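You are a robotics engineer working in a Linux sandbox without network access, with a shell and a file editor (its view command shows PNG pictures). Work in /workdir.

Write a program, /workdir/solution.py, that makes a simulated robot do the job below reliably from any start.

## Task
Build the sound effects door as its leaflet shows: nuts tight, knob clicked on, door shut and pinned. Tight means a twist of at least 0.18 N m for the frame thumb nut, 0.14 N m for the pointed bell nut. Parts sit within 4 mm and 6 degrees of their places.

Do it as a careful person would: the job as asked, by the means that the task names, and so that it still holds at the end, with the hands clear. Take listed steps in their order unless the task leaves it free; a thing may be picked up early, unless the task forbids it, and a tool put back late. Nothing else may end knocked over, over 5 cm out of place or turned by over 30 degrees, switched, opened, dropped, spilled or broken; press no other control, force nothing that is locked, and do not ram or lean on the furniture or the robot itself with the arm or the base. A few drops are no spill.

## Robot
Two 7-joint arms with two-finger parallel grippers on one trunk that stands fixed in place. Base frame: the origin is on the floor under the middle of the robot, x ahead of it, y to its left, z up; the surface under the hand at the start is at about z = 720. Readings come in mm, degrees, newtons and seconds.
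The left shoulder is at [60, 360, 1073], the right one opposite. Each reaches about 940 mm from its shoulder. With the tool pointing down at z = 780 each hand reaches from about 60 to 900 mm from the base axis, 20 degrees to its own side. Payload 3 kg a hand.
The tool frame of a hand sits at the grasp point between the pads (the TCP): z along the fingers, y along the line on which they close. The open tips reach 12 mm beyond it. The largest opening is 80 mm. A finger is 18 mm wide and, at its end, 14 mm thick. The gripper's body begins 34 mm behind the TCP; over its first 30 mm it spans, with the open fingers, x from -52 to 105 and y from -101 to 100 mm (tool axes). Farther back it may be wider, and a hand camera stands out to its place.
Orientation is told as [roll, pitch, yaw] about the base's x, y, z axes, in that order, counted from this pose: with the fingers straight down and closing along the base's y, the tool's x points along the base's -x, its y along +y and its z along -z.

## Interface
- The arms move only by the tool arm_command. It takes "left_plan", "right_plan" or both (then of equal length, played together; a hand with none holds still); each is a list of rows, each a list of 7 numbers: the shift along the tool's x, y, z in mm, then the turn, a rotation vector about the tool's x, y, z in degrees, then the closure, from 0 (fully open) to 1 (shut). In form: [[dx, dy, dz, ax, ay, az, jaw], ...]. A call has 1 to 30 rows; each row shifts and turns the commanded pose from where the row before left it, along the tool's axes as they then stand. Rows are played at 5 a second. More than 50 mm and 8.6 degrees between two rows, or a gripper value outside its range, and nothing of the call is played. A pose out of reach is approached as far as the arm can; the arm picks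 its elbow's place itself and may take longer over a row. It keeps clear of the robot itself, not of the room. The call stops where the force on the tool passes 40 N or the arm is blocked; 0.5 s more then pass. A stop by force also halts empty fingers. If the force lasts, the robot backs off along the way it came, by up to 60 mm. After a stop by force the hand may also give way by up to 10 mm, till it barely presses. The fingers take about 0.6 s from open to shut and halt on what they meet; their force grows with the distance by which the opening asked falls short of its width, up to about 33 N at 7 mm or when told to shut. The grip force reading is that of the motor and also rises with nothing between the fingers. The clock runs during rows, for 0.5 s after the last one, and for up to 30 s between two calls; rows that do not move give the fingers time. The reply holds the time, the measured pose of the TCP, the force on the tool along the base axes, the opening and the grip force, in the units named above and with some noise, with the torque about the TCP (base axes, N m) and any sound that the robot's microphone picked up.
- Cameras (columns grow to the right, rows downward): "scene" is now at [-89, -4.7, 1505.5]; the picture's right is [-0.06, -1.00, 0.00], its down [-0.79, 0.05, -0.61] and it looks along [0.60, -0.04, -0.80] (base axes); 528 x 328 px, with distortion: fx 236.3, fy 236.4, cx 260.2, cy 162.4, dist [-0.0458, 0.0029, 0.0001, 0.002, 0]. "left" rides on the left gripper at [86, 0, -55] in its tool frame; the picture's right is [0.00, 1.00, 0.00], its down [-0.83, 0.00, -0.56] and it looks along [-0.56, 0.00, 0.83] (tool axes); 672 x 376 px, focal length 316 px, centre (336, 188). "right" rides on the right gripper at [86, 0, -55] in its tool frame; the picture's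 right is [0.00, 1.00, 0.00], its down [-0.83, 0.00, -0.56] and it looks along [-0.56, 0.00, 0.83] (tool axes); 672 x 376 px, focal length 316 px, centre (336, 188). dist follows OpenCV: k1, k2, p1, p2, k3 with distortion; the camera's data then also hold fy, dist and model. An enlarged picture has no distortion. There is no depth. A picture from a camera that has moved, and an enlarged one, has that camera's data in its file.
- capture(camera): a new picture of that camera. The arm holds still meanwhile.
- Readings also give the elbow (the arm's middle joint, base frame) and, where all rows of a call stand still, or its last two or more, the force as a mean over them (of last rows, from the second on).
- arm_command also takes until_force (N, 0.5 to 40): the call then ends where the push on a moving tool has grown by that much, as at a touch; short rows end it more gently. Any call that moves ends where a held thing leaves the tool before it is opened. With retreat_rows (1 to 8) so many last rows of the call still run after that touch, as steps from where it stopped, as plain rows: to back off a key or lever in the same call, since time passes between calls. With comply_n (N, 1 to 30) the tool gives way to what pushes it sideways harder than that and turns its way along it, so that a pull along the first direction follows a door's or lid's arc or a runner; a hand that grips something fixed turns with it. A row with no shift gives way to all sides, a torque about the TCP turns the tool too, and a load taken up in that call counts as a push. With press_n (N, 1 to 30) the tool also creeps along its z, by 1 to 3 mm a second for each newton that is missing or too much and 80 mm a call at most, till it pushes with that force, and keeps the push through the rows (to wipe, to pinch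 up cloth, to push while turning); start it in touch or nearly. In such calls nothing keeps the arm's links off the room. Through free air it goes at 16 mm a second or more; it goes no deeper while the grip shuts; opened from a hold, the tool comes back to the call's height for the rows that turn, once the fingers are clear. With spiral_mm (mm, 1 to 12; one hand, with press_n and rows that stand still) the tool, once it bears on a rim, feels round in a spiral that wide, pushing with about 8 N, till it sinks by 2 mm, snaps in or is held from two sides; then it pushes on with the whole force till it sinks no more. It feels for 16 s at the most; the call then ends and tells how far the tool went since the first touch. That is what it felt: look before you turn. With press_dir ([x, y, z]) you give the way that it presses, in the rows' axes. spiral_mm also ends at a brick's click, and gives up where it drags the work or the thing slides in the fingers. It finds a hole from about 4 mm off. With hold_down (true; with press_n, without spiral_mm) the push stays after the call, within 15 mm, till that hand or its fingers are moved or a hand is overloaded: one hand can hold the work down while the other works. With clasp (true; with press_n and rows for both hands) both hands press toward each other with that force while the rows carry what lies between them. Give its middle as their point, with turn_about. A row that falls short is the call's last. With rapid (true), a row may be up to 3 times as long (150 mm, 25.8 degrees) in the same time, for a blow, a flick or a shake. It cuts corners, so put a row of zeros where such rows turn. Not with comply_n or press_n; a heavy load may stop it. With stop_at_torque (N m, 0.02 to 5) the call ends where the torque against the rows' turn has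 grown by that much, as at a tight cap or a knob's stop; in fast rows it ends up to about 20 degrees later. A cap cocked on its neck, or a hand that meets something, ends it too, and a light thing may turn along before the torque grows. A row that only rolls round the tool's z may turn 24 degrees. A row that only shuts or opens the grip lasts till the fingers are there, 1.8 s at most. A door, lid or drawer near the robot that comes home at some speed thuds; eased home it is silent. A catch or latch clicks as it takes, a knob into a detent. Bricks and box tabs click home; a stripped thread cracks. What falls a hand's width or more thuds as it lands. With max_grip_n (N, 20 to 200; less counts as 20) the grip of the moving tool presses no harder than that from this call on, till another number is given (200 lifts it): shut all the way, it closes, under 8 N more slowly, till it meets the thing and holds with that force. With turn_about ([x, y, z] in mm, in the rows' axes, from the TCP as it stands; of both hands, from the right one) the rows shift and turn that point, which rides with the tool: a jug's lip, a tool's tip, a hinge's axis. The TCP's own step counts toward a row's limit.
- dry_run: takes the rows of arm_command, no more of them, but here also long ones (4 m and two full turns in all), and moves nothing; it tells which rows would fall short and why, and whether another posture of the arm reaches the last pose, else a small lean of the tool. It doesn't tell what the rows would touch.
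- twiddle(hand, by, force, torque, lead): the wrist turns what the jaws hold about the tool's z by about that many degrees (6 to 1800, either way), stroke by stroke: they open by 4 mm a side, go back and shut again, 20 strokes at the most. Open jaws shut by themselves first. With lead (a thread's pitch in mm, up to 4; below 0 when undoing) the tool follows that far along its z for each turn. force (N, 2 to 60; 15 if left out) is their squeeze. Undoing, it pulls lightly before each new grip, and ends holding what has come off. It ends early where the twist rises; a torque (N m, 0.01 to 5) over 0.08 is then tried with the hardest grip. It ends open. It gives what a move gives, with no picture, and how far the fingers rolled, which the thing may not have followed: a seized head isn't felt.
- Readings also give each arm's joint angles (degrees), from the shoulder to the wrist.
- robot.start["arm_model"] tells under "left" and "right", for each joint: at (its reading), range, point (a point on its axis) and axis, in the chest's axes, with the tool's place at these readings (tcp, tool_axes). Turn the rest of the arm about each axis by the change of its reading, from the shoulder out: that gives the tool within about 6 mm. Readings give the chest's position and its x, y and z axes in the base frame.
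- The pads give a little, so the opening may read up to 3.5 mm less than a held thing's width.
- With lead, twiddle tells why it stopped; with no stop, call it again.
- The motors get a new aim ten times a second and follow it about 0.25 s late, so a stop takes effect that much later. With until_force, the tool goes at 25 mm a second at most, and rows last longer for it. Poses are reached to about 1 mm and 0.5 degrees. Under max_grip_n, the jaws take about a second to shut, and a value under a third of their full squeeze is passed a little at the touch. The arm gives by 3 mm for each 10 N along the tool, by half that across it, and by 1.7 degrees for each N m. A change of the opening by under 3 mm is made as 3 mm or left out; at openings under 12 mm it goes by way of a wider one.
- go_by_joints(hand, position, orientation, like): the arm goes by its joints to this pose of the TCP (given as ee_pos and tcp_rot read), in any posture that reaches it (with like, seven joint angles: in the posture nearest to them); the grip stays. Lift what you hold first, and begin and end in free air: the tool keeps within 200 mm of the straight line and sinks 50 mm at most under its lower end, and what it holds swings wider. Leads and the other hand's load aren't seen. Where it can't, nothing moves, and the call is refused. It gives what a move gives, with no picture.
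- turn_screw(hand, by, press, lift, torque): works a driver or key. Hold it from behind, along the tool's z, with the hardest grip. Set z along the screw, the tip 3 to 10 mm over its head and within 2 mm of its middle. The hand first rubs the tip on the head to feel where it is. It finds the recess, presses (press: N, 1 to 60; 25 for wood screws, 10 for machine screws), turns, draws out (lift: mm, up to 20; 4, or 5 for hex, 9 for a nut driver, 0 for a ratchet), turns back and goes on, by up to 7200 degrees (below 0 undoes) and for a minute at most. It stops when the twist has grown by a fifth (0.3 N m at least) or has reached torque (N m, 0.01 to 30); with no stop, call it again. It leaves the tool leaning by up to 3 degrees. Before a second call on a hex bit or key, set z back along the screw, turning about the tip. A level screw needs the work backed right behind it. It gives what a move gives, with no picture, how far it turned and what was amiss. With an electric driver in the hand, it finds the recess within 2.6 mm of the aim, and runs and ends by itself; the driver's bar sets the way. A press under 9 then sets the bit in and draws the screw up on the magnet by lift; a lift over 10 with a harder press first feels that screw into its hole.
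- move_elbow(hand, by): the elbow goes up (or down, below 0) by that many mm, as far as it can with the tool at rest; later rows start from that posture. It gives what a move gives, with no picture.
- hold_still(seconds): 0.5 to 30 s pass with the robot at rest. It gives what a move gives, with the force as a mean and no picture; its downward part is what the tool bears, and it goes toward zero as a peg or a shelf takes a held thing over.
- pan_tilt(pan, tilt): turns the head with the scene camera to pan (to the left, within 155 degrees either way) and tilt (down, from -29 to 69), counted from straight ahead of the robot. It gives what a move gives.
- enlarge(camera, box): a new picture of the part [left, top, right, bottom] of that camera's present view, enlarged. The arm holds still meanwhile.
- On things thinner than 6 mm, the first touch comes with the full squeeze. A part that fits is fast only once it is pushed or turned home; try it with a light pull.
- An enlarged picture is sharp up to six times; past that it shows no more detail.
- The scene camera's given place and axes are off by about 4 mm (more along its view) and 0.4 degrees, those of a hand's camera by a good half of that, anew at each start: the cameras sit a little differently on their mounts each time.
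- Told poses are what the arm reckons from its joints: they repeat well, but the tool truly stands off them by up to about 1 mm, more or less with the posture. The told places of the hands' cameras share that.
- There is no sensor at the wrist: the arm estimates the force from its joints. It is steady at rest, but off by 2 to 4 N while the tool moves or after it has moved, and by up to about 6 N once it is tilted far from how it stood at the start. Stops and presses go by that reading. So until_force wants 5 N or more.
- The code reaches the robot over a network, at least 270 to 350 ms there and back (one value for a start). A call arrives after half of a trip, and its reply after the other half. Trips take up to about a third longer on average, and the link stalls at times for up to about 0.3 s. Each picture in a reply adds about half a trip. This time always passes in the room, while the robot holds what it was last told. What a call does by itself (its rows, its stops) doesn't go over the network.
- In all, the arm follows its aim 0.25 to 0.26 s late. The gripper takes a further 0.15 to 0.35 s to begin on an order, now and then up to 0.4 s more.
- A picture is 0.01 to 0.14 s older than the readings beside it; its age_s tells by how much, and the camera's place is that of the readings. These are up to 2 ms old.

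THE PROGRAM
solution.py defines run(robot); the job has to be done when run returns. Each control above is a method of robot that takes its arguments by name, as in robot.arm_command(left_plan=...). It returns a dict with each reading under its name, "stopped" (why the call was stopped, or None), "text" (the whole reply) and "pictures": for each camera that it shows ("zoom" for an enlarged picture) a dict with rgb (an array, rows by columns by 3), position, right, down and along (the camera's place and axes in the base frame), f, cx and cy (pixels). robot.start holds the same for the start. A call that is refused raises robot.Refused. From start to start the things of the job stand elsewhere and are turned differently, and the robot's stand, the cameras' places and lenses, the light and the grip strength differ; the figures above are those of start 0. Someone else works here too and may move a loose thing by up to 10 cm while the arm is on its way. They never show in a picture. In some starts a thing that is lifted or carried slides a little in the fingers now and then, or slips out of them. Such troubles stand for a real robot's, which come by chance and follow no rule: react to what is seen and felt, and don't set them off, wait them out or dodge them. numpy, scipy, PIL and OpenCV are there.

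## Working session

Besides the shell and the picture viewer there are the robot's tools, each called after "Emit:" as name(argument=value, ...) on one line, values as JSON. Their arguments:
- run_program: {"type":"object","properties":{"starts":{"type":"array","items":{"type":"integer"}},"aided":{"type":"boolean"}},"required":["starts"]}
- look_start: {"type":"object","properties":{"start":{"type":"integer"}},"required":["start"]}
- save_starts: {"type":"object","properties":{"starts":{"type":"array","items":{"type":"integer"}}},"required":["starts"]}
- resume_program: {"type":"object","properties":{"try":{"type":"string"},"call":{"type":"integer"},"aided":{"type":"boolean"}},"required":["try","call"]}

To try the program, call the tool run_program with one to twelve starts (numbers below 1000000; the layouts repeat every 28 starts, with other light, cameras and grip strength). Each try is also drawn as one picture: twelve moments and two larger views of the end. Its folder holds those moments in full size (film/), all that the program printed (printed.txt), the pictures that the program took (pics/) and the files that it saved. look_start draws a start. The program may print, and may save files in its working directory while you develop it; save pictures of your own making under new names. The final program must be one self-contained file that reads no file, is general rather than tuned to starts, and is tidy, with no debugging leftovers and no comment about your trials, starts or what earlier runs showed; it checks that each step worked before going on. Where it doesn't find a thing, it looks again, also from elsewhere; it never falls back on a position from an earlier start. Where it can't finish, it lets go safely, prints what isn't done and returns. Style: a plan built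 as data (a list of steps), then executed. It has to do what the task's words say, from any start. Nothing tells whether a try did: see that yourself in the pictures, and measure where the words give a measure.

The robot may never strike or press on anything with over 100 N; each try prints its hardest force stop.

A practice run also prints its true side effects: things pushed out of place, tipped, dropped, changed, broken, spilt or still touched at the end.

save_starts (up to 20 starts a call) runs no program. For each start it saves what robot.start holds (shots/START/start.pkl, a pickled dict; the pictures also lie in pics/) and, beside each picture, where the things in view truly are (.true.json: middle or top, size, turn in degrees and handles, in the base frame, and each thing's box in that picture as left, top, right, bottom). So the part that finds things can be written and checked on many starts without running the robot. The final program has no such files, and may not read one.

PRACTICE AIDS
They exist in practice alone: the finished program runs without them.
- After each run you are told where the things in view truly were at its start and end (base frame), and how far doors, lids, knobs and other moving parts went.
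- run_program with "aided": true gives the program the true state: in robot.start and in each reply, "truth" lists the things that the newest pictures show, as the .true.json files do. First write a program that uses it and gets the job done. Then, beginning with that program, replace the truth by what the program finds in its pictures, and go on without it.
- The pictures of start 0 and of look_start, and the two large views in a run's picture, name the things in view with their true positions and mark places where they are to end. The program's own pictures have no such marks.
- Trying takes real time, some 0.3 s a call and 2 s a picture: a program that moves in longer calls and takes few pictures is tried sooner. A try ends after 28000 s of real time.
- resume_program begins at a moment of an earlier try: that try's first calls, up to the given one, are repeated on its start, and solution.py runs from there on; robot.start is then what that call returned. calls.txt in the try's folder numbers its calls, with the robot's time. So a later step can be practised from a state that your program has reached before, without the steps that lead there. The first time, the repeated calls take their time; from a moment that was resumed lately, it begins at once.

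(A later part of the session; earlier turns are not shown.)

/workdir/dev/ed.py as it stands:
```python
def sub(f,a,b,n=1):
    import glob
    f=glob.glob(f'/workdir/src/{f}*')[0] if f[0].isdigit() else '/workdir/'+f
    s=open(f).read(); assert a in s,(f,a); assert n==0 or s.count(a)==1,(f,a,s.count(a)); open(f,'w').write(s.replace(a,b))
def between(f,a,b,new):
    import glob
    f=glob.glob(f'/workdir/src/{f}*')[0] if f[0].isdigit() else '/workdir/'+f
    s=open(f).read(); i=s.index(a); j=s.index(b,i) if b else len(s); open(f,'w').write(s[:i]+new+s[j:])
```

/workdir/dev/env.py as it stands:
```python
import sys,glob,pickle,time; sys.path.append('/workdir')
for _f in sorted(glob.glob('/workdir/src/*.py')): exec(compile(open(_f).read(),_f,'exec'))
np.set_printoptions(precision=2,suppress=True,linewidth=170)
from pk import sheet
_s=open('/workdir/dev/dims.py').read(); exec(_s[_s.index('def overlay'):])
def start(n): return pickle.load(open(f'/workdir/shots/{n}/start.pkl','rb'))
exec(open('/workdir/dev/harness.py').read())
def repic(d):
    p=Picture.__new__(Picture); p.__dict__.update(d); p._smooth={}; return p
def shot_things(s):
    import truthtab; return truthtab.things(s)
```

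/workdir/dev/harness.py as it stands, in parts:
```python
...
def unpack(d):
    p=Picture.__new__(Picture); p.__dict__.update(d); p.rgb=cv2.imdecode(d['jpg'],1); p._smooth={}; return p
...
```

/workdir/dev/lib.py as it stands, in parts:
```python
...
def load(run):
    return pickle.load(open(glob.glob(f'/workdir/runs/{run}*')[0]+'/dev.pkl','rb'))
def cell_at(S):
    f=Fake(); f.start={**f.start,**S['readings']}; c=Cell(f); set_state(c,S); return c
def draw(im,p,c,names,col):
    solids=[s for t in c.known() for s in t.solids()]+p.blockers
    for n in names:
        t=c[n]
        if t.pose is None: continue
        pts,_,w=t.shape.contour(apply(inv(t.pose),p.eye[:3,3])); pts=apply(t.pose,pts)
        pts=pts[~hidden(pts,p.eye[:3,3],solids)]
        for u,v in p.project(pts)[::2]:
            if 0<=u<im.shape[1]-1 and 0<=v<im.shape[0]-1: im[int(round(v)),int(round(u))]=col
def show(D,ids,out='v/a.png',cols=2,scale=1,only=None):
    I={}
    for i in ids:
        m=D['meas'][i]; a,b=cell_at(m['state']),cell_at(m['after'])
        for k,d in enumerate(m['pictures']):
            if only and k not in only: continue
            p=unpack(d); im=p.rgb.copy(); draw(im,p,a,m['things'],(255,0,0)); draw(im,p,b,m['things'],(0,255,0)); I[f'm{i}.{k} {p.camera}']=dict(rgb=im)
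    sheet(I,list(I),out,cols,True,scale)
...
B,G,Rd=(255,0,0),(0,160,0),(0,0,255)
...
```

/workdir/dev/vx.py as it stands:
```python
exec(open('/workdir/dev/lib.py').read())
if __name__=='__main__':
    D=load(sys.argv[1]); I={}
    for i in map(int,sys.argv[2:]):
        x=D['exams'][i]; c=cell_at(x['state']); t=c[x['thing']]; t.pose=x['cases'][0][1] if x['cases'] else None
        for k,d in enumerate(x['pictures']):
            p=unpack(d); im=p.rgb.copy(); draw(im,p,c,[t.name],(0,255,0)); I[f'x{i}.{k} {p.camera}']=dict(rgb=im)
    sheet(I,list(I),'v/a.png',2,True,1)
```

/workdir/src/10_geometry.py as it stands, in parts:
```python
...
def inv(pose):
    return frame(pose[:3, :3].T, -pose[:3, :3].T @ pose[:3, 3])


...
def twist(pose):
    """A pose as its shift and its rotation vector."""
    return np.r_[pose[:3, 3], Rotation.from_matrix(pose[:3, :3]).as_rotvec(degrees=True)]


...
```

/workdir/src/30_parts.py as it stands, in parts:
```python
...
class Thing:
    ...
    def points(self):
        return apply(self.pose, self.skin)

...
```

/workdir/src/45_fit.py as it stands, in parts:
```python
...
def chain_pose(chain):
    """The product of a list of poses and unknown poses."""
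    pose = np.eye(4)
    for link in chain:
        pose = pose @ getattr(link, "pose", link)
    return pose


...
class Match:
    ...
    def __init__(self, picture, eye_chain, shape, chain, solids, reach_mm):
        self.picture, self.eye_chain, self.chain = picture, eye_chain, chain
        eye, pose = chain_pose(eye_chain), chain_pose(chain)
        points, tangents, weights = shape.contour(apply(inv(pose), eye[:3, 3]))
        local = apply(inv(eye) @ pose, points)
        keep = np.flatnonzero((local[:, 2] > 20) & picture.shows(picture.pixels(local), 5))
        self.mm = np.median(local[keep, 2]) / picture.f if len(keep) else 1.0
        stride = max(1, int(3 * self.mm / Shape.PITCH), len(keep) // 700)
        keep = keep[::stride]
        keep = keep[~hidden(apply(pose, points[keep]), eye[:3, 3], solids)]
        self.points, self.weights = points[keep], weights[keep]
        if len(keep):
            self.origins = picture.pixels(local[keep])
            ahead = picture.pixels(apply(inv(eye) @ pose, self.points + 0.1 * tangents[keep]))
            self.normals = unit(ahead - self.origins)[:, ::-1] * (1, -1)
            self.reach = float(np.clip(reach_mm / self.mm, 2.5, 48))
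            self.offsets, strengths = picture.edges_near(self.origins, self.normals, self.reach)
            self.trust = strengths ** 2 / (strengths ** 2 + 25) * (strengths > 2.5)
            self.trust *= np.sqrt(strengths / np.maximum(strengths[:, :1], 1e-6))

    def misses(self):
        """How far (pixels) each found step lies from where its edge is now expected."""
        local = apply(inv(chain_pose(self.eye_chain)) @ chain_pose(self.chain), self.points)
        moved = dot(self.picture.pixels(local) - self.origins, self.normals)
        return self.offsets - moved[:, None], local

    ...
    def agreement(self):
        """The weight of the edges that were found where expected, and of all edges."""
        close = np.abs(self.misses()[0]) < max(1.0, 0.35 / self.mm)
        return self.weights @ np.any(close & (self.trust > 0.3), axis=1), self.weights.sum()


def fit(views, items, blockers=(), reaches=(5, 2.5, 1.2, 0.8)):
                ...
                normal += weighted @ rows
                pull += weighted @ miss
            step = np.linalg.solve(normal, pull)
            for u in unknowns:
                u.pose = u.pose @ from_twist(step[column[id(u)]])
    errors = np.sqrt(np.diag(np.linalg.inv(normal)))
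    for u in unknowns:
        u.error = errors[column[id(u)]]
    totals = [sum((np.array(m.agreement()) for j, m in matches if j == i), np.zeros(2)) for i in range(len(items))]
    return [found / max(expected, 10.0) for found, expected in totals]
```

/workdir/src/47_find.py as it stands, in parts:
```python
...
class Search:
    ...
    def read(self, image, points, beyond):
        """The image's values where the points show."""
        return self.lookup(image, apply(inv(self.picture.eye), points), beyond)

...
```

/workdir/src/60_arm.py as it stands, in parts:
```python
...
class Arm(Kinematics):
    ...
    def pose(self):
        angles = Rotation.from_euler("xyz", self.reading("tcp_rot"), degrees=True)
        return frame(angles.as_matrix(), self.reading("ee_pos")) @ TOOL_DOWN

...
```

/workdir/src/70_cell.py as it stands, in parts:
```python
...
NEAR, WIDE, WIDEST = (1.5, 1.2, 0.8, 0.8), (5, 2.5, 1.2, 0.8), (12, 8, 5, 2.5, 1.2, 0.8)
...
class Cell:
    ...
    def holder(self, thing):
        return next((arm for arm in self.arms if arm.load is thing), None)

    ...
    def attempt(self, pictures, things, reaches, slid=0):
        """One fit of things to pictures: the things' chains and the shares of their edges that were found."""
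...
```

View /workdir/v/a.png

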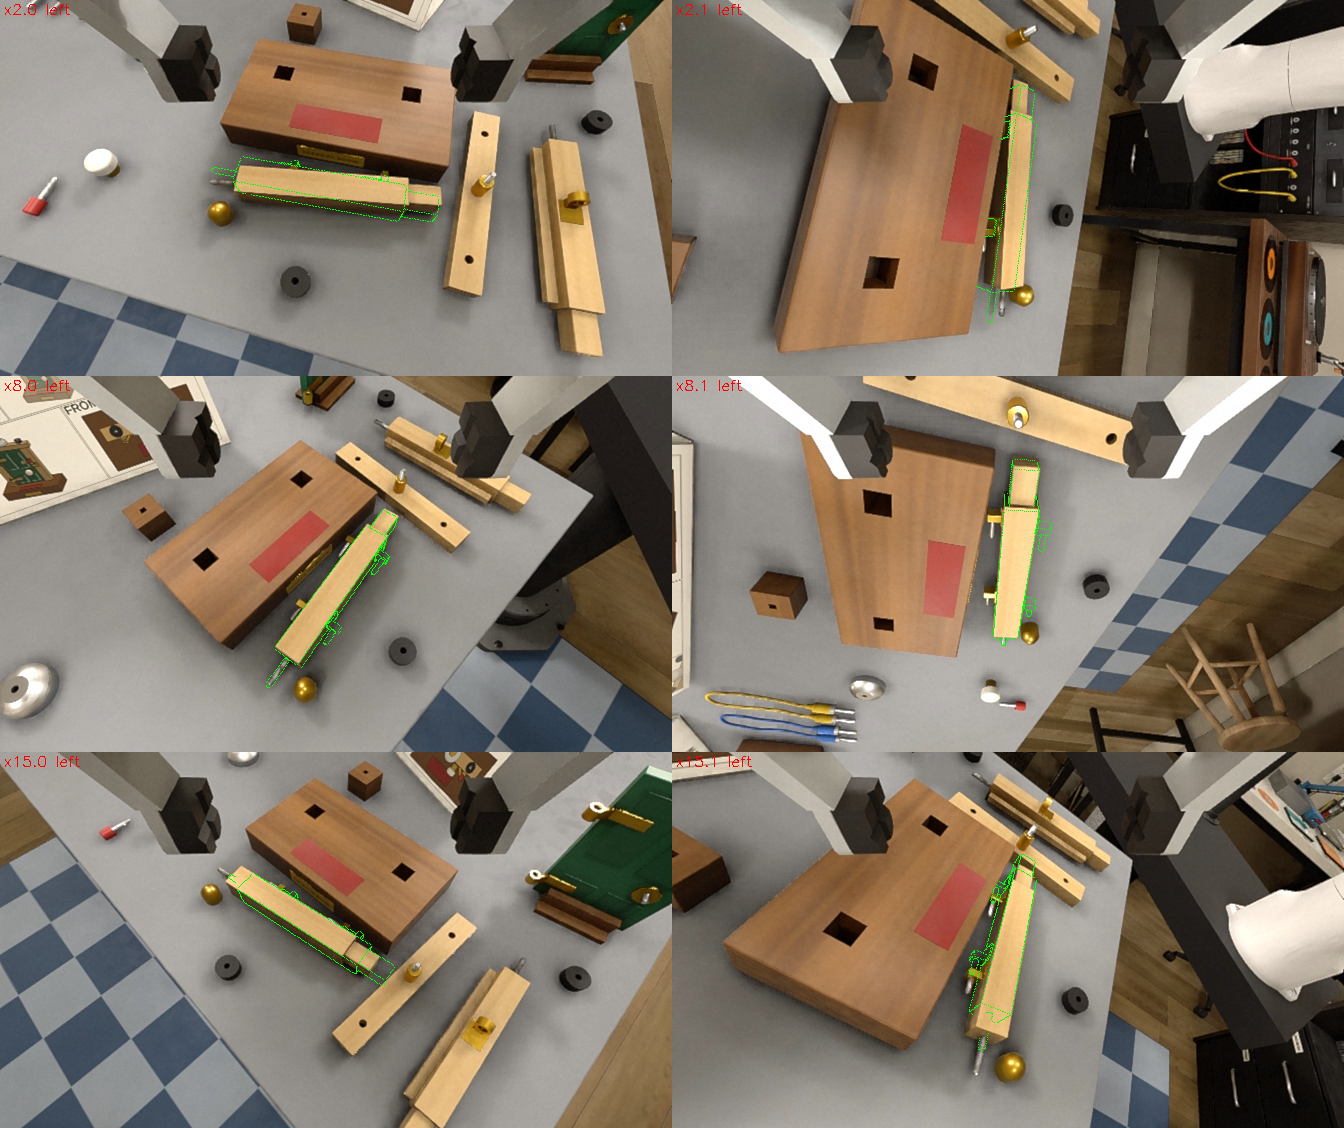

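```bash
cd /workdir; python3 dev/vx.py 027_start10 11; grep -n "f2[0-9] \|f3[0-9] " runs/027_start10/log.txt | cut -c1-130 | head -24; grep -A12 "fetch second nut r14" runs/027_start10/log.txt | head -8 | cut -c1-200;  grep -A14 "fetch second nut l0" runs/027_start11/log.txt | head -16 | cut -c1-200
```

```text
30:  [89] f20 scene knob 0.61/0.61 [896.4 -63.5 738.1] [692.0, -18.0, 734.0] yaw 14.0 tilt 180
31:  [92] f21 right knob 0.00/0.00 False [692.0, -18.0, 734.0] yaw 14.0 tilt 180
33:  [94] f22 right knob 0.00/0.00 False [692.0, -18.0, 734.0] yaw 14.0 tilt 180
35:  [100] f23 left knob 0.55/0.51 [786.9 -225.0 733.5] [692.0, -18.0, 734.0] yaw 14.0 tilt 180
36:  [104] f24 right knob 0.36/0.30 [790.9 -229.0 772.7] [692.0, -18.0, 734.0] yaw 14.0 tilt 180
37:  [107] f25 right knob 0.00/0.00 False [692.0, -18.0, 734.0] yaw 14.0 tilt 180
39:  [110] f26 right knob 0.00/0.00 False [692.0, -18.0, 734.0] yaw 14.0 tilt 180
41:  [110] f27 scene knob 0.71/0.67 [1171.1 36.9 736.4] [692.0, -18.0, 734.0] yaw 14.0 tilt 180
44:  [122] f28 scene knob 0.60/0.59 [898.4 -64.0 737.5] [692.0, -18.0, 734.0] yaw 14.0 tilt 180
45:  [124] f29 left knob 0.49/0.47 [774.9 144.9 774.9] [692.0, -18.0, 734.0] yaw 14.0 tilt 180
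46:  [127] f30 left knob 0.42/0.40 [817.2 181.7 773.5] [692.0, -18.0, 734.0] yaw 14.0 tilt 180
48:  [132] f31 right knob 0.50/0.50 [913.4 -57.1 725.0] [692.0, -18.0, 734.0] yaw 14.0 tilt 180
49:  [135] f32 right knob 0.00/0.00 False [692.0, -18.0, 734.0] yaw 14.0 tilt 180
51:  [148] f33 scene knob 0.59/0.51 [407.4 -221.0 766.3] [692.0, -18.0, 734.0] yaw 14.0 tilt 180
52:  [150] f34 right knob 0.41/0.24 [368.6 -274.1 728.3] [692.0, -18.0, 734.0] yaw 14.0 tilt 180
53:  [153] f35 right knob 0.00/0.00 False [692.0, -18.0, 734.0] yaw 14.0 tilt 180
55:  [156] f36 right knob 0.00/0.00 False [692.0, -18.0, 734.0] yaw 14.0 tilt 180
57:  [158] f37 right knob 0.64/0.62 [781.4 -228.4 732.8] [692.0, -18.0, 734.0] yaw 14.0 tilt 180
58:  [160] f38 right knob 0.31/0.26 [820.2 -199.6 768.7] [692.0, -18.0, 734.0] yaw 14.0 tilt 180
59:  [163] f39 right knob 0.00/0.00 False [692.0, -18.0, 734.0] yaw 14.0 tilt 180
  fetch second nut r14 0.3
  [254] m13 r2 second nut 0.94 [0.6 1.4 0.1 -0.0 -0.0 0.0] 
  [260] m14 r2 second nut* 0.32 UNSEEN
[260] Trouble with the step 'tighten a thumb nut on the latch post': the second nut is not seen in the right hand.
== recover 260 call 260 t=708 cpu=242
  [261] arm_command right F=[-0.4, -0.3, -5.1] z=792.8 w=0.0 stopped=stopped in row 1 (right hand): the held thing left the tool; the commanded pose is now the measured one
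  [272] m15 s1 plinth 1.00 
  [282] f45 scene second nut 0.98/0.87 [675.0 -67.5 727.6] [474.0, 133.0, 727.0] yaw 169.0 tilt 0 [676.0, -66.0, 727.0] yaw 24.0 tilt 0
  fetch second nut l0 0.4
  [60] m0 l2 second nut 0.94 [1.5 0.2 0.1 0.0 0.0 0.0] 
[65] Trouble with the step 'tighten a thumb nut on the latch post': the left hand has not got the second nut.
== recover 65 call 65 t=173 cpu=57
  [76] m1 s1 plinth 0.98 
  fetch second nut l0 0.4
  [79] m2 l2 second nut 0.06 UNSEEN
[79] Trouble with the step 'tighten a thumb nut on the latch post': the second nut is not where it was.
== recover 79 call 79 t=196 cpu=61
  [90] m3 s1 plinth 0.98 
  [100] f20 scene second nut 0.98/0.85 [684.5 77.0 727.8] [502.0, 345.0, 727.0] yaw -174.0 tilt 0 [684.0, 78.0, 727.0] yaw 7.0 tilt 0
  [103] f21 left second nut 0.98/0.65 [684.1 79.0 727.9] [502.0, 345.0, 727.0] yaw -174.0 tilt 0 [684.0, 78.0, 727.0] yaw 7.0 tilt 0
  [106] f22 left second nut 0.96/0.76 [685.2 80.2 728.4] [502.0, 345.0, 727.0] yaw -174.0 tilt 0 [684.0, 78.0, 727.0] yaw 7.0 tilt 0
  [107] x0 EXAMINE second nut True 0.96 rest [684.1 78.9 727.6] up [ 0. -0.  1.] | rival 0.57 rest [685.4 78.2 728.4] up [-0.  0. -1.] | true [502.0, 345.0, 727.0] yaw -174.0 tilt 0 [684.0, 78.0, 727.
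  fetch second nut l0 0.6
  [111] m4 l2 second nut 0.94 
```

View /workdir/v/a.png

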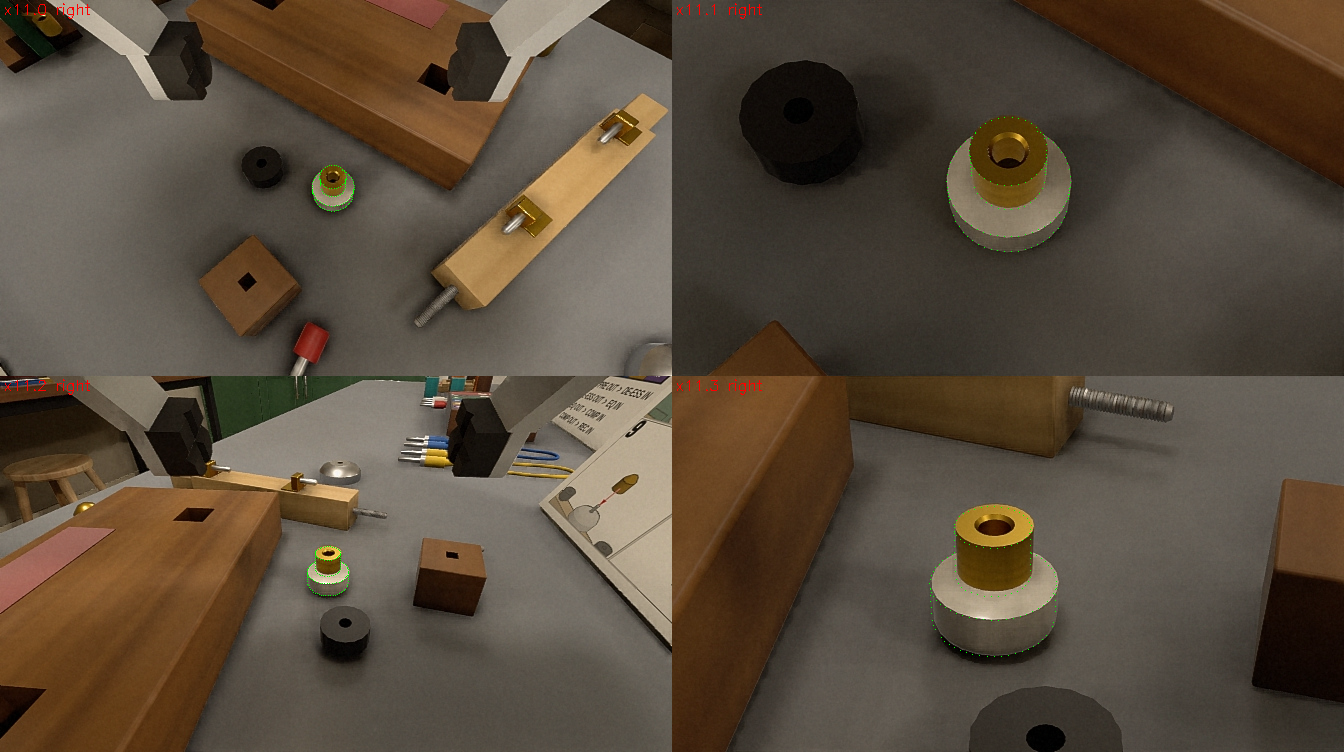

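```bash
cd /workdir; awk '/== fit lintel/,/== fit first/' runs/027_start3/log.txt | cut -c1-210 | head -60
```

```text
== fit lintel call 318 t=652 cpu=101
  fetch lintel l20 0.7
  [322] m36 l1 lintel 0.77 [-3.5 7.8 0.0 0.0 -0.0 0.1] 
  [327] m37 l1 lintel* 0.79 
  [333] m38 l2 lintel* 0.75 
  [347] m39 l8 lintel* 0.72 
  [349] arm_command left F=[0.3, -1.6, 1.6] z=971.6 w=27.7 stopped=stopped in row 7 (left hand): the force on the tool changed by as much as was asked; the commanded pose now li
  height 28.9
[350] Trouble with the step 'lay the lintel on the posts': the lintel does not go in.
== recover 350 call 350 t=726 cpu=117
  [352] m40 l1 lintel* 0.79 [0.2 -0.1 0.0 0.2 3.4 -0.5] 
  [364] m41 s1 plinth 0.99 
  fetch lintel l20 0.4
  [370] m42 l2 lintel* 0.74 
  [382] m43 l8 lintel* 0.71 
  [384] arm_command left F=[-0.3, -1.0, 0.0] z=971.9 w=27.7 stopped=stopped in row 6 (left hand): the force on the tool changed by as much as was asked; the commanded pose now li
  height 29.9
[385] Trouble with the step 'lay the lintel on the posts': the lintel does not go in.
== recover 385 call 385 t=800 cpu=139
  [387] m44 l1 lintel* 0.78 [0.2 -0.1 -0.1 -0.0 1.1 0.1] 
  [399] m45 s1 plinth 0.99 
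  fetch lintel l20 0.4
  [405] m46 l2 lintel* 0.72 | knob 0.70 [1.0 -0.4 5.9 -0.6 -0.2 -0.1] 
  [417] m47 l8 lintel* 0.74 | door 0.91 [-0.7 1.0 -1.6 -0.2 -0.0 0.3] | knob 0.56 [-1.5 0.7 -1.9 0.3 0.2 0.0] 
  [419] arm_command left F=[0.0, -0.2, 1.3] z=971.8 w=27.7 stopped=stopped in row 6 (left hand): the force on the tool changed by as much as was asked; the commanded pose now li
  height 29.2
[420] Trouble with the step 'lay the lintel on the posts': the lintel does not go in.
== recover 420 call 420 t=873 cpu=158
  [424] m48 l1 lintel* 0.78 
  [426] arm_command left F=[0.6, -0.9, 3.1] z=736.9 w=27.7 stopped=stopped in row 8 (left hand): the force on the tool changed by as much as was asked; the commanded pose now li
  [429] m49 l1 lintel 0.77 
  [440] m50 s1 plinth 0.99 
  fetch lintel l0 0.3
  [442] m51 l1 lintel 0.68 UNSEEN
[442] Trouble with the step 'lay the lintel on the posts': the lintel is not where it was.
== recover 442 call 442 t=918 cpu=162
  [453] m52 s1 plinth 0.99 
  [463] f23 scene lintel 0.99/0.97 [436.3 12.1 735.7] [438.0, 14.0, 746.0] yaw -30.0 tilt 0
  [466] f24 left lintel 0.98/0.81 [437.5 13.4 733.4] [438.0, 14.0, 746.0] yaw -30.0 tilt 0
  [468] f25 left lintel 0.98/0.79 [437.4 12.3 732.6] [438.0, 14.0, 746.0] yaw -30.0 tilt 0
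  [468] x1 EXAMINE lintel True 0.98 rest [437.7 13.1 732.8] up [-0.  0.  1.] | rival 0.46 rest [439.3 14.0 733.3] up [0. 1. 0.] | true [438.0, 14.0, 746.0] yaw -30.0 tilt 0 12s
  fetch lintel l0 0.3
  [471] m53 l1 lintel 1.00 
  [476] m54 l1 lintel* 0.97 
  [482] m55 l2 lintel* 0.91 
  [496] m56 l8 lintel* 0.95 | knob 0.00 
  [498] arm_command left F=[-0.8, -0.3, 5.2] z=939.7 w=27.7 stopped=
  height 0.3
  [506] m57 l6 lintel 0.97 
  seat error [0.3 0.3 0.3 -0.1 0.1 -0.2] [618.0, 153.0, 952.0] yaw 41.0 tilt 0
== fit first nut call 507 t=1066 cpu=201
```

```bash
cd /workdir; cat > /tmp/t4.py <<'E'
exec(open('/workdir/dev/lib.py').read())
D=load('027_start3')
show(D,[36,37,39],only=(0,3),scale=.8)
for i in (36,37,38,39):
    m=D['meas'][i]; c=cell_at(m['state']); P=[unpack(d) for d in m['pictures']]; T=[c[n] for n in m['things']]
    # stances shared
    for a in P:
        for b in P:
            if np.allclose(a.stance,b.stance): a.stance=b.stance
    for R in (NEAR,WIDE,WIDEST,(25,16,10,5,2.5,1.2,.8)):
        ch,sh=c.attempt(P,T,R); print(i,R[0],sh.round(2),twist(inv(T[0].pose)@chain_pose(ch[T[0]])))
print([ (t['centre'],t['yaw']) for i,cc,kw,r in D['log'] if 315<i<330 and r.get('truth') for t in r['truth'] if t['name']=='lintel'], cell_at(D['meas'][36]['state'])['lintel'].pose[:3,3])
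E
python3 /tmp/t4.py
```

```text
36 1.5 [0.31] [-2.27  1.69 -0.03  0.01 -0.02  1.06]
36 5 [0.31] [-3.11  1.69  0.03  0.01 -0.02  1.  ]
36 12 [0.77] [-3.5   7.78  0.02  0.01 -0.01  0.09]
36 25 [0.77] [-3.5   7.78  0.02  0.01 -0.01  0.09]
37 1.5 [0.77] [-0.38 -0.9  -0.45  0.08  0.36 -0.58]
37 5 [0.77] [-0.65 -0.9  -0.38  0.07  0.29 -0.58]
37 12 [0.27] [ -4.03  -0.65   7.16  -0.15 -22.74  -0.38]
37 25 [0.37] [-14.19  -0.54   1.3   -0.22 -15.95  -0.37]
38 1.5 [0.74 0.99 0.87 0.94 0.92 0.98 0.85] [-0.26  0.07  0.42 -0.15 -0.21  0.01]
38 5 [0.75 0.99 0.87 0.94 0.92 0.99 0.83] [-0.32 -0.1   0.34 -0.77 -0.14  0.01]
38 12 [0.74 0.99 0.87 0.95 0.91 0.98 0.83] [-0.32 -0.06  0.33 -0.65 -0.16  0.01]
38 25 [0.69 0.82 0.87 0.94 0.91 0.98 0.89] [ 0.31 -0.04  0.53 -0.61  0.09  0.  ]
39 1.5 [0.72 0.99 0.91 0.96 0.93 0.95 0.83] [ 0.42  0.07 -0.07  0.4   0.04  0.06]
39 5 [0.73 0.99 0.91 0.95 0.93 0.97 0.76] [ 0.72  0.09 -0.05  0.41  0.05  0.07]
39 12 [0.72 0.99 0.91 0.95 0.93 0.95 0.9 ] [-0.22  0.05 -0.11  0.31  0.07  0.06]
39 25 [0.73 0.99 0.91 0.96 0.92 0.97 0.79] [-5.75  0.09 -0.08  0.42  0.05  0.08]
[([507.0, 30.0, 746.0], -47.0), ([507.0, 30.0, 746.0], -47.0), ([507.0, 30.0, 746.0], -47.0), ([507.0, 30.0, 746.0], -47.0), ([507.0, 30.0, 746.0], -47.0), ([507.0, 30.0, 746.0], -47.0), ([507.0, 30.0, 746.0], -47.0), ([507.0, 30.0, 746.0], -47.0), ([507.0, 30.0, 746.0], -47.0), ([507.0, 30.0, 747.0], -47.0), ([507.0, 31.0, 801.0], -47.0), ([507.0, 31.0, 801.0], -47.0), ([637.0, 169.0, 1025.0], 41.0), ([636.0, 170.0, 1025.0], 41.0)] [493.53  55.5  720.02]
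```

View /workdir/v/a.png

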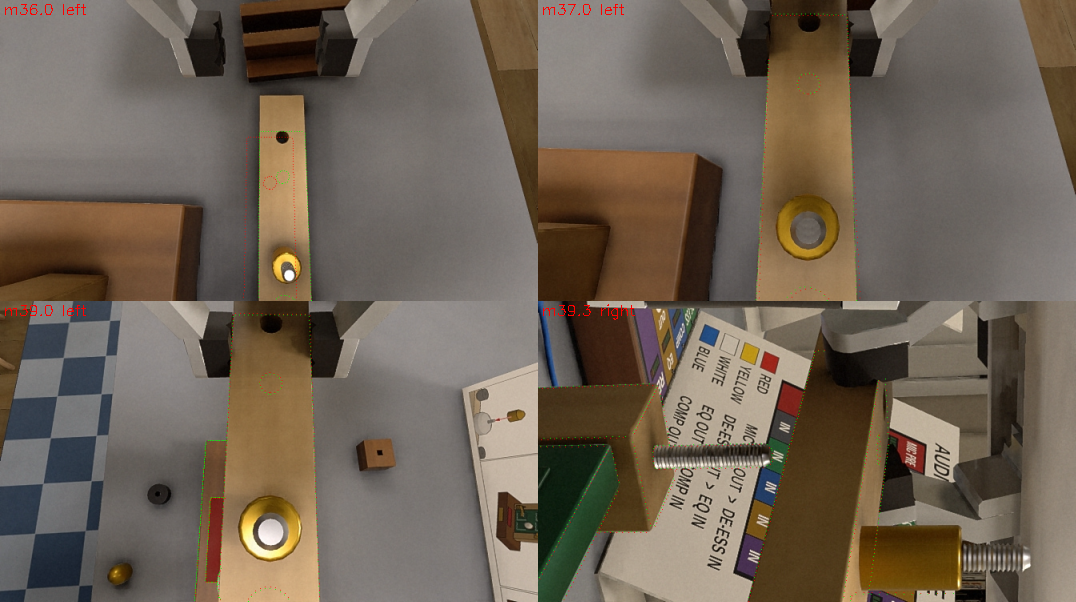

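```bash
cd /workdir; cat > /tmp/e4.py <<'E'
exec(open('/workdir/dev/ed.py').read())
sub('45','''        self.points, self.weights = points[keep], weights[keep]
''','''        self.points, self.weights, self.runs = points[keep], weights[keep], np.abs(tangents[keep]).argmax(axis=1)
''')
sub('45','''        """The weight of the edges that were found where expected, and of all edges."""
        close = np.abs(self.misses()[0]) < max(1.0, 0.35 / self.mm)
        return self.weights @ np.any(close & (self.trust > 0.3), axis=1), self.weights.sum()
''','''        """For the edges along each of the shape's axes, the weight of those found where expected, and of all."""
        close = np.abs(self.misses()[0]) < max(1.0, 0.35 / self.mm)
        found = np.any(close & (self.trust > 0.3), axis=1)
        return np.array([np.bincount(self.runs, weights, 3) for weights in (self.weights * found, self.weights)])


def share_found(matches):
    """The share of a shape's edges that were found; many edges that run one way don't outweigh the others."""
    found, expected = sum((match.agreement() for match in matches), np.zeros((2, 3)))
    LASTS.append((found,expected))
    fair = 1 / np.maximum(expected, 25)
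    return found @ fair / max(expected @ fair, 0.4)
LASTS=[]
''')
sub('45','''    totals = [sum((np.array(m.agreement()) for j, m in matches if j == i), np.zeros(2)) for i in range(len(items))]
    return [found / max(expected, 10.0) for found, expected in totals]
''','''    return [share_found([match for j, match in matches if j == i]) for i in range(len(items))]
''')
sub('dev/lib.py','def draw(','''def pics_of(m):
    P=[unpack(d) for d in m['pictures']]
    for a in P:
        for b in P:
            if np.allclose(a.stance,b.stance): a.stance=b.stance
    return P
def draw(''')
E
python3 /tmp/e4.py; cat > /tmp/t5.py <<'E'
exec(open('/workdir/dev/lib.py').read())
out=[]
for run in sys.argv[2:]:
    D=load(run)
    for i,m in enumerate(D['meas']):
        c=cell_at(m['after']); P=pics_of(m); T=[c[n] for n in m['things']]
        if any(t.pose is None for t in T): continue
        LASTS.clear(); c.attempt(P,T,(1.2,.8))
        for k,(t,(f,e)) in enumerate(zip(T,LASTS)): out.append((run,i,t.kind,k,bool(c.holder(t)),bool(t.fitted_by),len(P),P[0].camera,f,e))
pickle.dump(out,open(sys.argv[1],'wb'))
E
python3 /tmp/t5.py /tmp/a.pkl 026_start0 026_start2 026_start4 027_start3 & python3 /tmp/t5.py /tmp/b.pkl 026_start5 026_start6 026_start7 027_start10; wait; cat > /tmp/t6.py <<'E'
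import pickle,numpy as np,collections
R=pickle.load(open('/tmp/a.pkl','rb'))+pickle.load(open('/tmp/b.pkl','rb')); G=collections.defaultdict(list)
for run,i,kind,k,held,fit,n,cam,f,e in R:
    if k: continue
    w=1/np.maximum(e,25); G[kind,'held%d'%(n>2) if held else 'fitted' if fit else 'loose'].append((f@w/max(e@w,.4),f.sum()/max(e.sum(),10),run[-7:],i))
for k,v in sorted(G.items()):
    v.sort(); print(k,len(v),'med %.2f/%.2f'%tuple(np.median([x[:2] for x in v],axis=0)),*['%.2f/%.2f %s:%d'%x for x in v[:3]])
E
python3 /tmp/t6.py
```

```text
('bell nut', 'fitted') 7 med 0.94/0.94 0.83/0.79 _start7:61 0.85/0.85 _start5:64 0.90/0.90 _start3:83
('bell nut', 'held0') 17 med 0.86/0.85 0.69/0.70 _start4:55 0.79/0.80 _start2:65 0.81/0.82 _start7:59
('bell nut', 'held1') 8 med 0.88/0.88 0.65/0.65 _start2:66 0.68/0.67 _start4:56 0.87/0.88 _start7:60
('bell nut', 'loose') 9 med 0.94/0.94 0.86/0.86 _start5:8 0.87/0.87 _start2:63 0.89/0.88 _start7:57
('dome', 'fitted') 7 med 0.95/0.95 0.72/0.76 _start2:62 0.86/0.91 _start4:52 0.93/0.93 _start7:56
('dome', 'held0') 21 med 0.92/0.92 0.77/0.88 _start2:60 0.83/0.81 _start5:53 0.83/0.76 start10:84
('dome', 'held1') 7 med 0.94/0.94 0.74/0.78 _start4:51 0.77/0.81 _start2:61 0.91/0.92 _start7:55
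('dome', 'loose') 14 med 0.88/0.90 0.77/0.71 _start2:58 0.77/0.77 start10:83 0.85/0.82 _start4:4
('door', 'fitted') 8 med 0.84/0.87 0.56/0.60 _start4:22 0.61/0.63 _start2:24 0.77/0.80 _start5:26
('door', 'held0') 16 med 0.84/0.87 0.53/0.56 _start4:19 0.68/0.70 _start2:22 0.69/0.73 _start2:21
('door', 'held1') 8 med 0.84/0.85 0.55/0.56 _start4:21 0.57/0.57 _start2:23 0.77/0.77 _start5:25
('door', 'loose') 8 med 0.85/0.86 0.71/0.74 _start2:20 0.82/0.79 _start6:18 0.82/0.85 _start4:18
('hinge post', 'fitted') 15 med 0.69/0.82 0.08/0.08 start10:28 0.09/0.09 start10:26 0.11/0.10 start10:27
('hinge post', 'held0') 34 med 0.91/0.93 0.64/0.63 _start6:5 0.65/0.58 _start2:1 0.66/0.65 _start6:7
('hinge post', 'held1') 10 med 0.95/0.94 0.46/0.41 _start6:8 0.82/0.86 _start2:9 0.91/0.93 start10:35
('hinge post', 'loose') 10 med 0.82/0.90 0.31/0.41 _start6:0 0.75/0.83 _start2:0 0.79/0.89 start10:19
('knob', 'fitted') 8 med 0.98/0.98 0.59/0.53 _start2:32 0.86/0.88 _start5:31 0.94/0.96 _start4:27
('knob', 'held0') 25 med 0.86/0.85 0.72/0.74 start10:57 0.75/0.76 start10:6 0.76/0.76 start10:7
('knob', 'held1') 9 med 0.86/0.86 0.56/0.56 _start2:28 0.73/0.73 _start2:31 0.81/0.82 _start4:26
('knob', 'loose') 14 med 0.97/0.98 0.69/0.68 start10:53 0.89/0.88 start10:0 0.91/0.95 _start4:23
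('latch post', 'fitted') 8 med 0.90/0.90 0.68/0.76 _start4:17 0.71/0.85 _start2:19 0.89/0.93 _start6:17
('latch post', 'held0') 23 med 0.91/0.92 0.50/0.33 _start2:15 0.68/0.86 _start0:10 0.81/0.90 _start0:11
('latch post', 'held1') 8 med 0.92/0.92 0.59/0.60 _start2:18 0.83/0.81 _start4:16 0.85/0.83 start10:46
('latch post', 'loose') 9 med 0.86/0.93 0.61/0.83 _start2:14 0.84/0.90 start10:40 0.86/0.93 _start5:17
('lintel', 'fitted') 8 med 0.93/0.96 0.81/0.84 _start2:43 0.91/0.95 start10:72 0.91/0.95 _start7:41
('lintel', 'held0') 23 med 0.82/0.90 0.11/0.07 _start2:39 0.48/0.72 _start3:46 0.52/0.75 _start3:42
('lintel', 'held1') 11 med 0.86/0.91 0.52/0.73 _start3:39 0.54/0.72 _start3:43 0.55/0.75 _start3:47
('lintel', 'loose') 11 med 0.97/0.98 0.51/0.77 _start3:49 0.53/0.67 _start3:51 0.53/0.77 _start3:36
('pin', 'fitted') 8 med 0.87/0.87 0.56/0.61 _start2:37 0.83/0.84 _start4:32 0.86/0.86 _start7:36
('pin', 'held0') 35 med 0.89/0.88 0.72/0.72 _start5:1 0.74/0.75 _start6:30 0.76/0.79 _start5:2
('pin', 'held1') 8 med 0.86/0.85 0.75/0.74 _start7:35 0.76/0.78 _start5:35 0.78/0.78 _start4:31
('pin', 'loose') 18 med 0.90/0.88 0.26/0.30 _start7:3 0.38/0.44 _start5:6 0.73/0.73 _start5:0
('plinth', 'loose') 34 med 0.99/0.99 0.92/0.93 _start7:4 0.96/0.98 _start2:40 0.96/0.98 _start2:49
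('thumb nut', 'fitted') 18 med 0.95/0.95 0.38/0.35 _start2:48 0.45/0.33 _start2:55 0.76/0.79 _start4:42
('thumb nut', 'held0') 38 med 0.86/0.90 0.18/0.23 start10:14 0.61/0.71 _start5:48 0.70/0.86 _start4:44
('thumb nut', 'held1') 16 med 0.87/0.90 0.71/0.68 _start4:46 0.76/0.80 _start7:45 0.77/0.75 _start2:54
('thumb nut', 'loose') 22 med 0.93/0.93 0.81/0.87 _start4:38 0.83/0.85 _start7:5 0.84/0.88 start10:73
```

```bash
cd /workdir; ls; wc -l src/*; cat build.sh; cat src/45_fit.py
```

```text
__pycache__
build.sh
dev
dev.pkl
log.txt
mont.py
pics
pk.py
runs
shots
solution.py
src
src_bak_a
src_bak_b
src_bak_c
start0
truthtab.py
v
    16 src/00_head.py
    79 src/10_geometry.py
   151 src/20_shapes.py
   196 src/30_parts.py
    74 src/40_picture.py
   134 src/45_fit.py
   229 src/47_find.py
   190 src/50_kinematics.py
   126 src/55_grips.py
   222 src/60_arm.py
   151 src/70_cell.py
   311 src/75_choice.py
   229 src/77_survey.py
   260 src/80_skills.py
   113 src/85_actions.py
    66 src/90_plan.py
    80 src/95_run.py
  2627 total
#!/bin/bash
cd /workdir; cat src/*.py > solution.py
if [ "$1" == "dev" ]; then shift; cat dev/harness.py "$@" >> solution.py; fi
python3 -m py_compile solution.py; python3 -m pyflakes solution.py 2>/dev/null | grep -v "redefinition\|imported but" | head

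# ---------------------------------------------------------------- fitting shapes to pictures


class Unknown:
    """A pose to be refined, with the spread (mm, degrees, own axes) of its first guess."""

    def __init__(self, pose, spread):
        self.guess, self.pose = pose, pose
        self.stiffness = np.diag(1 / np.square(np.maximum(spread, 1e-3)))
        self.error = np.array(spread, float)


def chain_pose(chain):
    """The product of a list of poses and unknown poses."""
    pose = np.eye(4)
    for link in chain:
        pose = pose @ getattr(link, "pose", link)
    return pose


def chain_slopes(chain, points, directions):
    """How far each unknown's twist moves the points along the directions."""
    pose = np.eye(4)
    for link in chain:
        pose = pose @ getattr(link, "pose", link)
        if isinstance(link, Unknown):
            arm, along = apply(inv(pose), points), directions @ pose[:3, :3]
            yield link, np.c_[along, np.radians(np.cross(arm, along))]


class Match:
    """The visible edges of one shape in one picture, and the colour steps found near them."""

    def __init__(self, picture, eye_chain, shape, chain, solids, reach_mm):
        self.picture, self.eye_chain, self.chain = picture, eye_chain, chain
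        eye, pose = chain_pose(eye_chain), chain_pose(chain)
        points, tangents, weights = shape.contour(apply(inv(pose), eye[:3, 3]))
        local = apply(inv(eye) @ pose, points)
        keep = np.flatnonzero((local[:, 2] > 20) & picture.shows(picture.pixels(local), 5))
        self.mm = np.median(local[keep, 2]) / picture.f if len(keep) else 1.0
        stride = max(1, int(3 * self.mm / Shape.PITCH), len(keep) // 700)
        keep = keep[::stride]
        keep = keep[~hidden(apply(pose, points[keep]), eye[:3, 3], solids)]
        self.points, self.weights, self.runs = points[keep], weights[keep], np.abs(tangents[keep]).argmax(axis=1)
        if len(keep):
            self.origins = picture.pixels(local[keep])
            ahead = picture.pixels(apply(inv(eye) @ pose, self.points + 0.1 * tangents[keep]))
            self.normals = unit(ahead - self.origins)[:, ::-1] * (1, -1)
            self.reach = float(np.clip(reach_mm / self.mm, 2.5, 48))
            self.offsets, strengths = picture.edges_near(self.origins, self.normals, self.reach)
            self.trust = strengths ** 2 / (strengths ** 2 + 25) * (strengths > 2.5)
            self.trust *= np.sqrt(strengths / np.maximum(strengths[:, :1], 1e-6))

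    def misses(self):
        """How far (pixels) each found step lies from where its edge is now expected."""
        local = apply(inv(chain_pose(self.eye_chain)) @ chain_pose(self.chain), self.points)
        moved = dot(self.picture.pixels(local) - self.origins, self.normals)
        return self.offsets - moved[:, None], local

    def equations(self, narrowing):
        misses, local = self.misses()
        width = max(self.reach * narrowing, 0.8, 0.12 / self.mm)
        fits = self.trust / (1 + (misses / width) ** 2) ** 2
        pick = np.argmax(fits, axis=1)[:, None]
        miss, weight = np.take_along_axis(misses, pick, 1)[:, 0], np.take_along_axis(fits, pick, 1)[:, 0]
        eye, pose = chain_pose(self.eye_chain), chain_pose(self.chain)
        per_mm = np.c_[self.normals, -dot(self.normals, local[:, :2]) / local[:, 2]] * self.picture.f / local[:, 2:]
        points, directions = apply(pose, self.points), per_mm @ eye[:3, :3].T
        slopes = [*chain_slopes(self.chain, points, directions),
                  *chain_slopes(self.eye_chain, points, -directions)]
        noise = 0.4 + 0.15 / self.mm
        return slopes, miss, weight * self.weights * min(1.0, 150 / len(miss)) / noise ** 2

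    def biases(self):
        """The errors (pixels) that all samples share: small shifts of the outline, and its swelling."""
        outward = self.origins - self.origins.mean(axis=0)
        swell = dot(outward, self.normals) / max(np.sqrt(dot(outward, outward).mean()), 1.0)
        return np.c_[0.08 * self.normals, 0.25 * swell] / self.mm

    def agreement(self):
        """For the edges along each of the shape's axes, the weight of those found where expected, and of all."""
        close = np.abs(self.misses()[0]) < max(1.0, 0.35 / self.mm)
        found = np.any(close & (self.trust > 0.3), axis=1)
        return np.array([np.bincount(self.runs, weights, 3) for weights in (self.weights * found, self.weights)])


def share_found(matches):
    """The share of a shape's edges that were found; many edges that run one way don't outweigh the others."""
    found, expected = sum((match.agreement() for match in matches), np.zeros((2, 3)))
    LASTS.append((found,expected))
    fair = 1 / np.maximum(expected, 25)
    return found @ fair / max(expected @ fair, 0.4)
LASTS=[]


def fit(views, items, blockers=(), reaches=(5, 2.5, 1.2, 0.8)):
    """Refines all unknown poses so that the shapes' edges lie on the pictures' edges.

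    views holds (picture, chain of its camera, solids that hide things in it alone, own items),
    items holds (shape, chain). Returns for each item the share of its edges that were found.
    """
    chains = [v[1] for v in views] + [c for v in views for _, c in v[3]] + [c for _, c in items]
    unknowns = list({id(u): u for chain in chains for u in chain if isinstance(u, Unknown)}.values())
    column = {id(u): slice(6 * i, 6 * i + 6) for i, u in enumerate(unknowns)}
    for reach in reaches:
        solids = list(blockers) + [s for shape, chain in items for s in shape.placed(chain_pose(chain))]
        matches = [(i, Match(picture, eye_chain, shape, chain, solids + extra, reach))
                   for picture, eye_chain, extra, own in views
                   for i, (shape, chain) in enumerate(list(items) + list(own))]
        matches = [(i, match) for i, match in matches if len(match.points)]
        for narrowing in (0.8, 0.5, 0.35, 0.25, 0.2, 0.2):
            normal, pull = np.zeros((6 * len(unknowns),) * 2), np.zeros(6 * len(unknowns))
            for u in unknowns:
                normal[column[id(u)], column[id(u)]] = u.stiffness
                pull[column[id(u)]] = -u.stiffness @ twist(inv(u.guess) @ u.pose)
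            for _, match in matches:
                slopes, miss, weight = match.equations(narrowing)
                rows = np.zeros((len(miss), len(pull)))
                for u, slope in slopes:
                    rows[:, column[id(u)]] += slope
                biases = match.biases()
                shared = biases.T * weight
                weighted = rows.T * weight - (shared @ rows).T @ np.linalg.solve(np.eye(3) + shared @ biases, shared)
                normal += weighted @ rows
                pull += weighted @ miss
            step = np.linalg.solve(normal, pull)
            for u in unknowns:
                u.pose = u.pose @ from_twist(step[column[id(u)]])
    errors = np.sqrt(np.diag(np.linalg.inv(normal)))
    for u in unknowns:
        u.error = errors[column[id(u)]]
    return [share_found([match for j, match in matches if j == i]) for i in range(len(items))]
```

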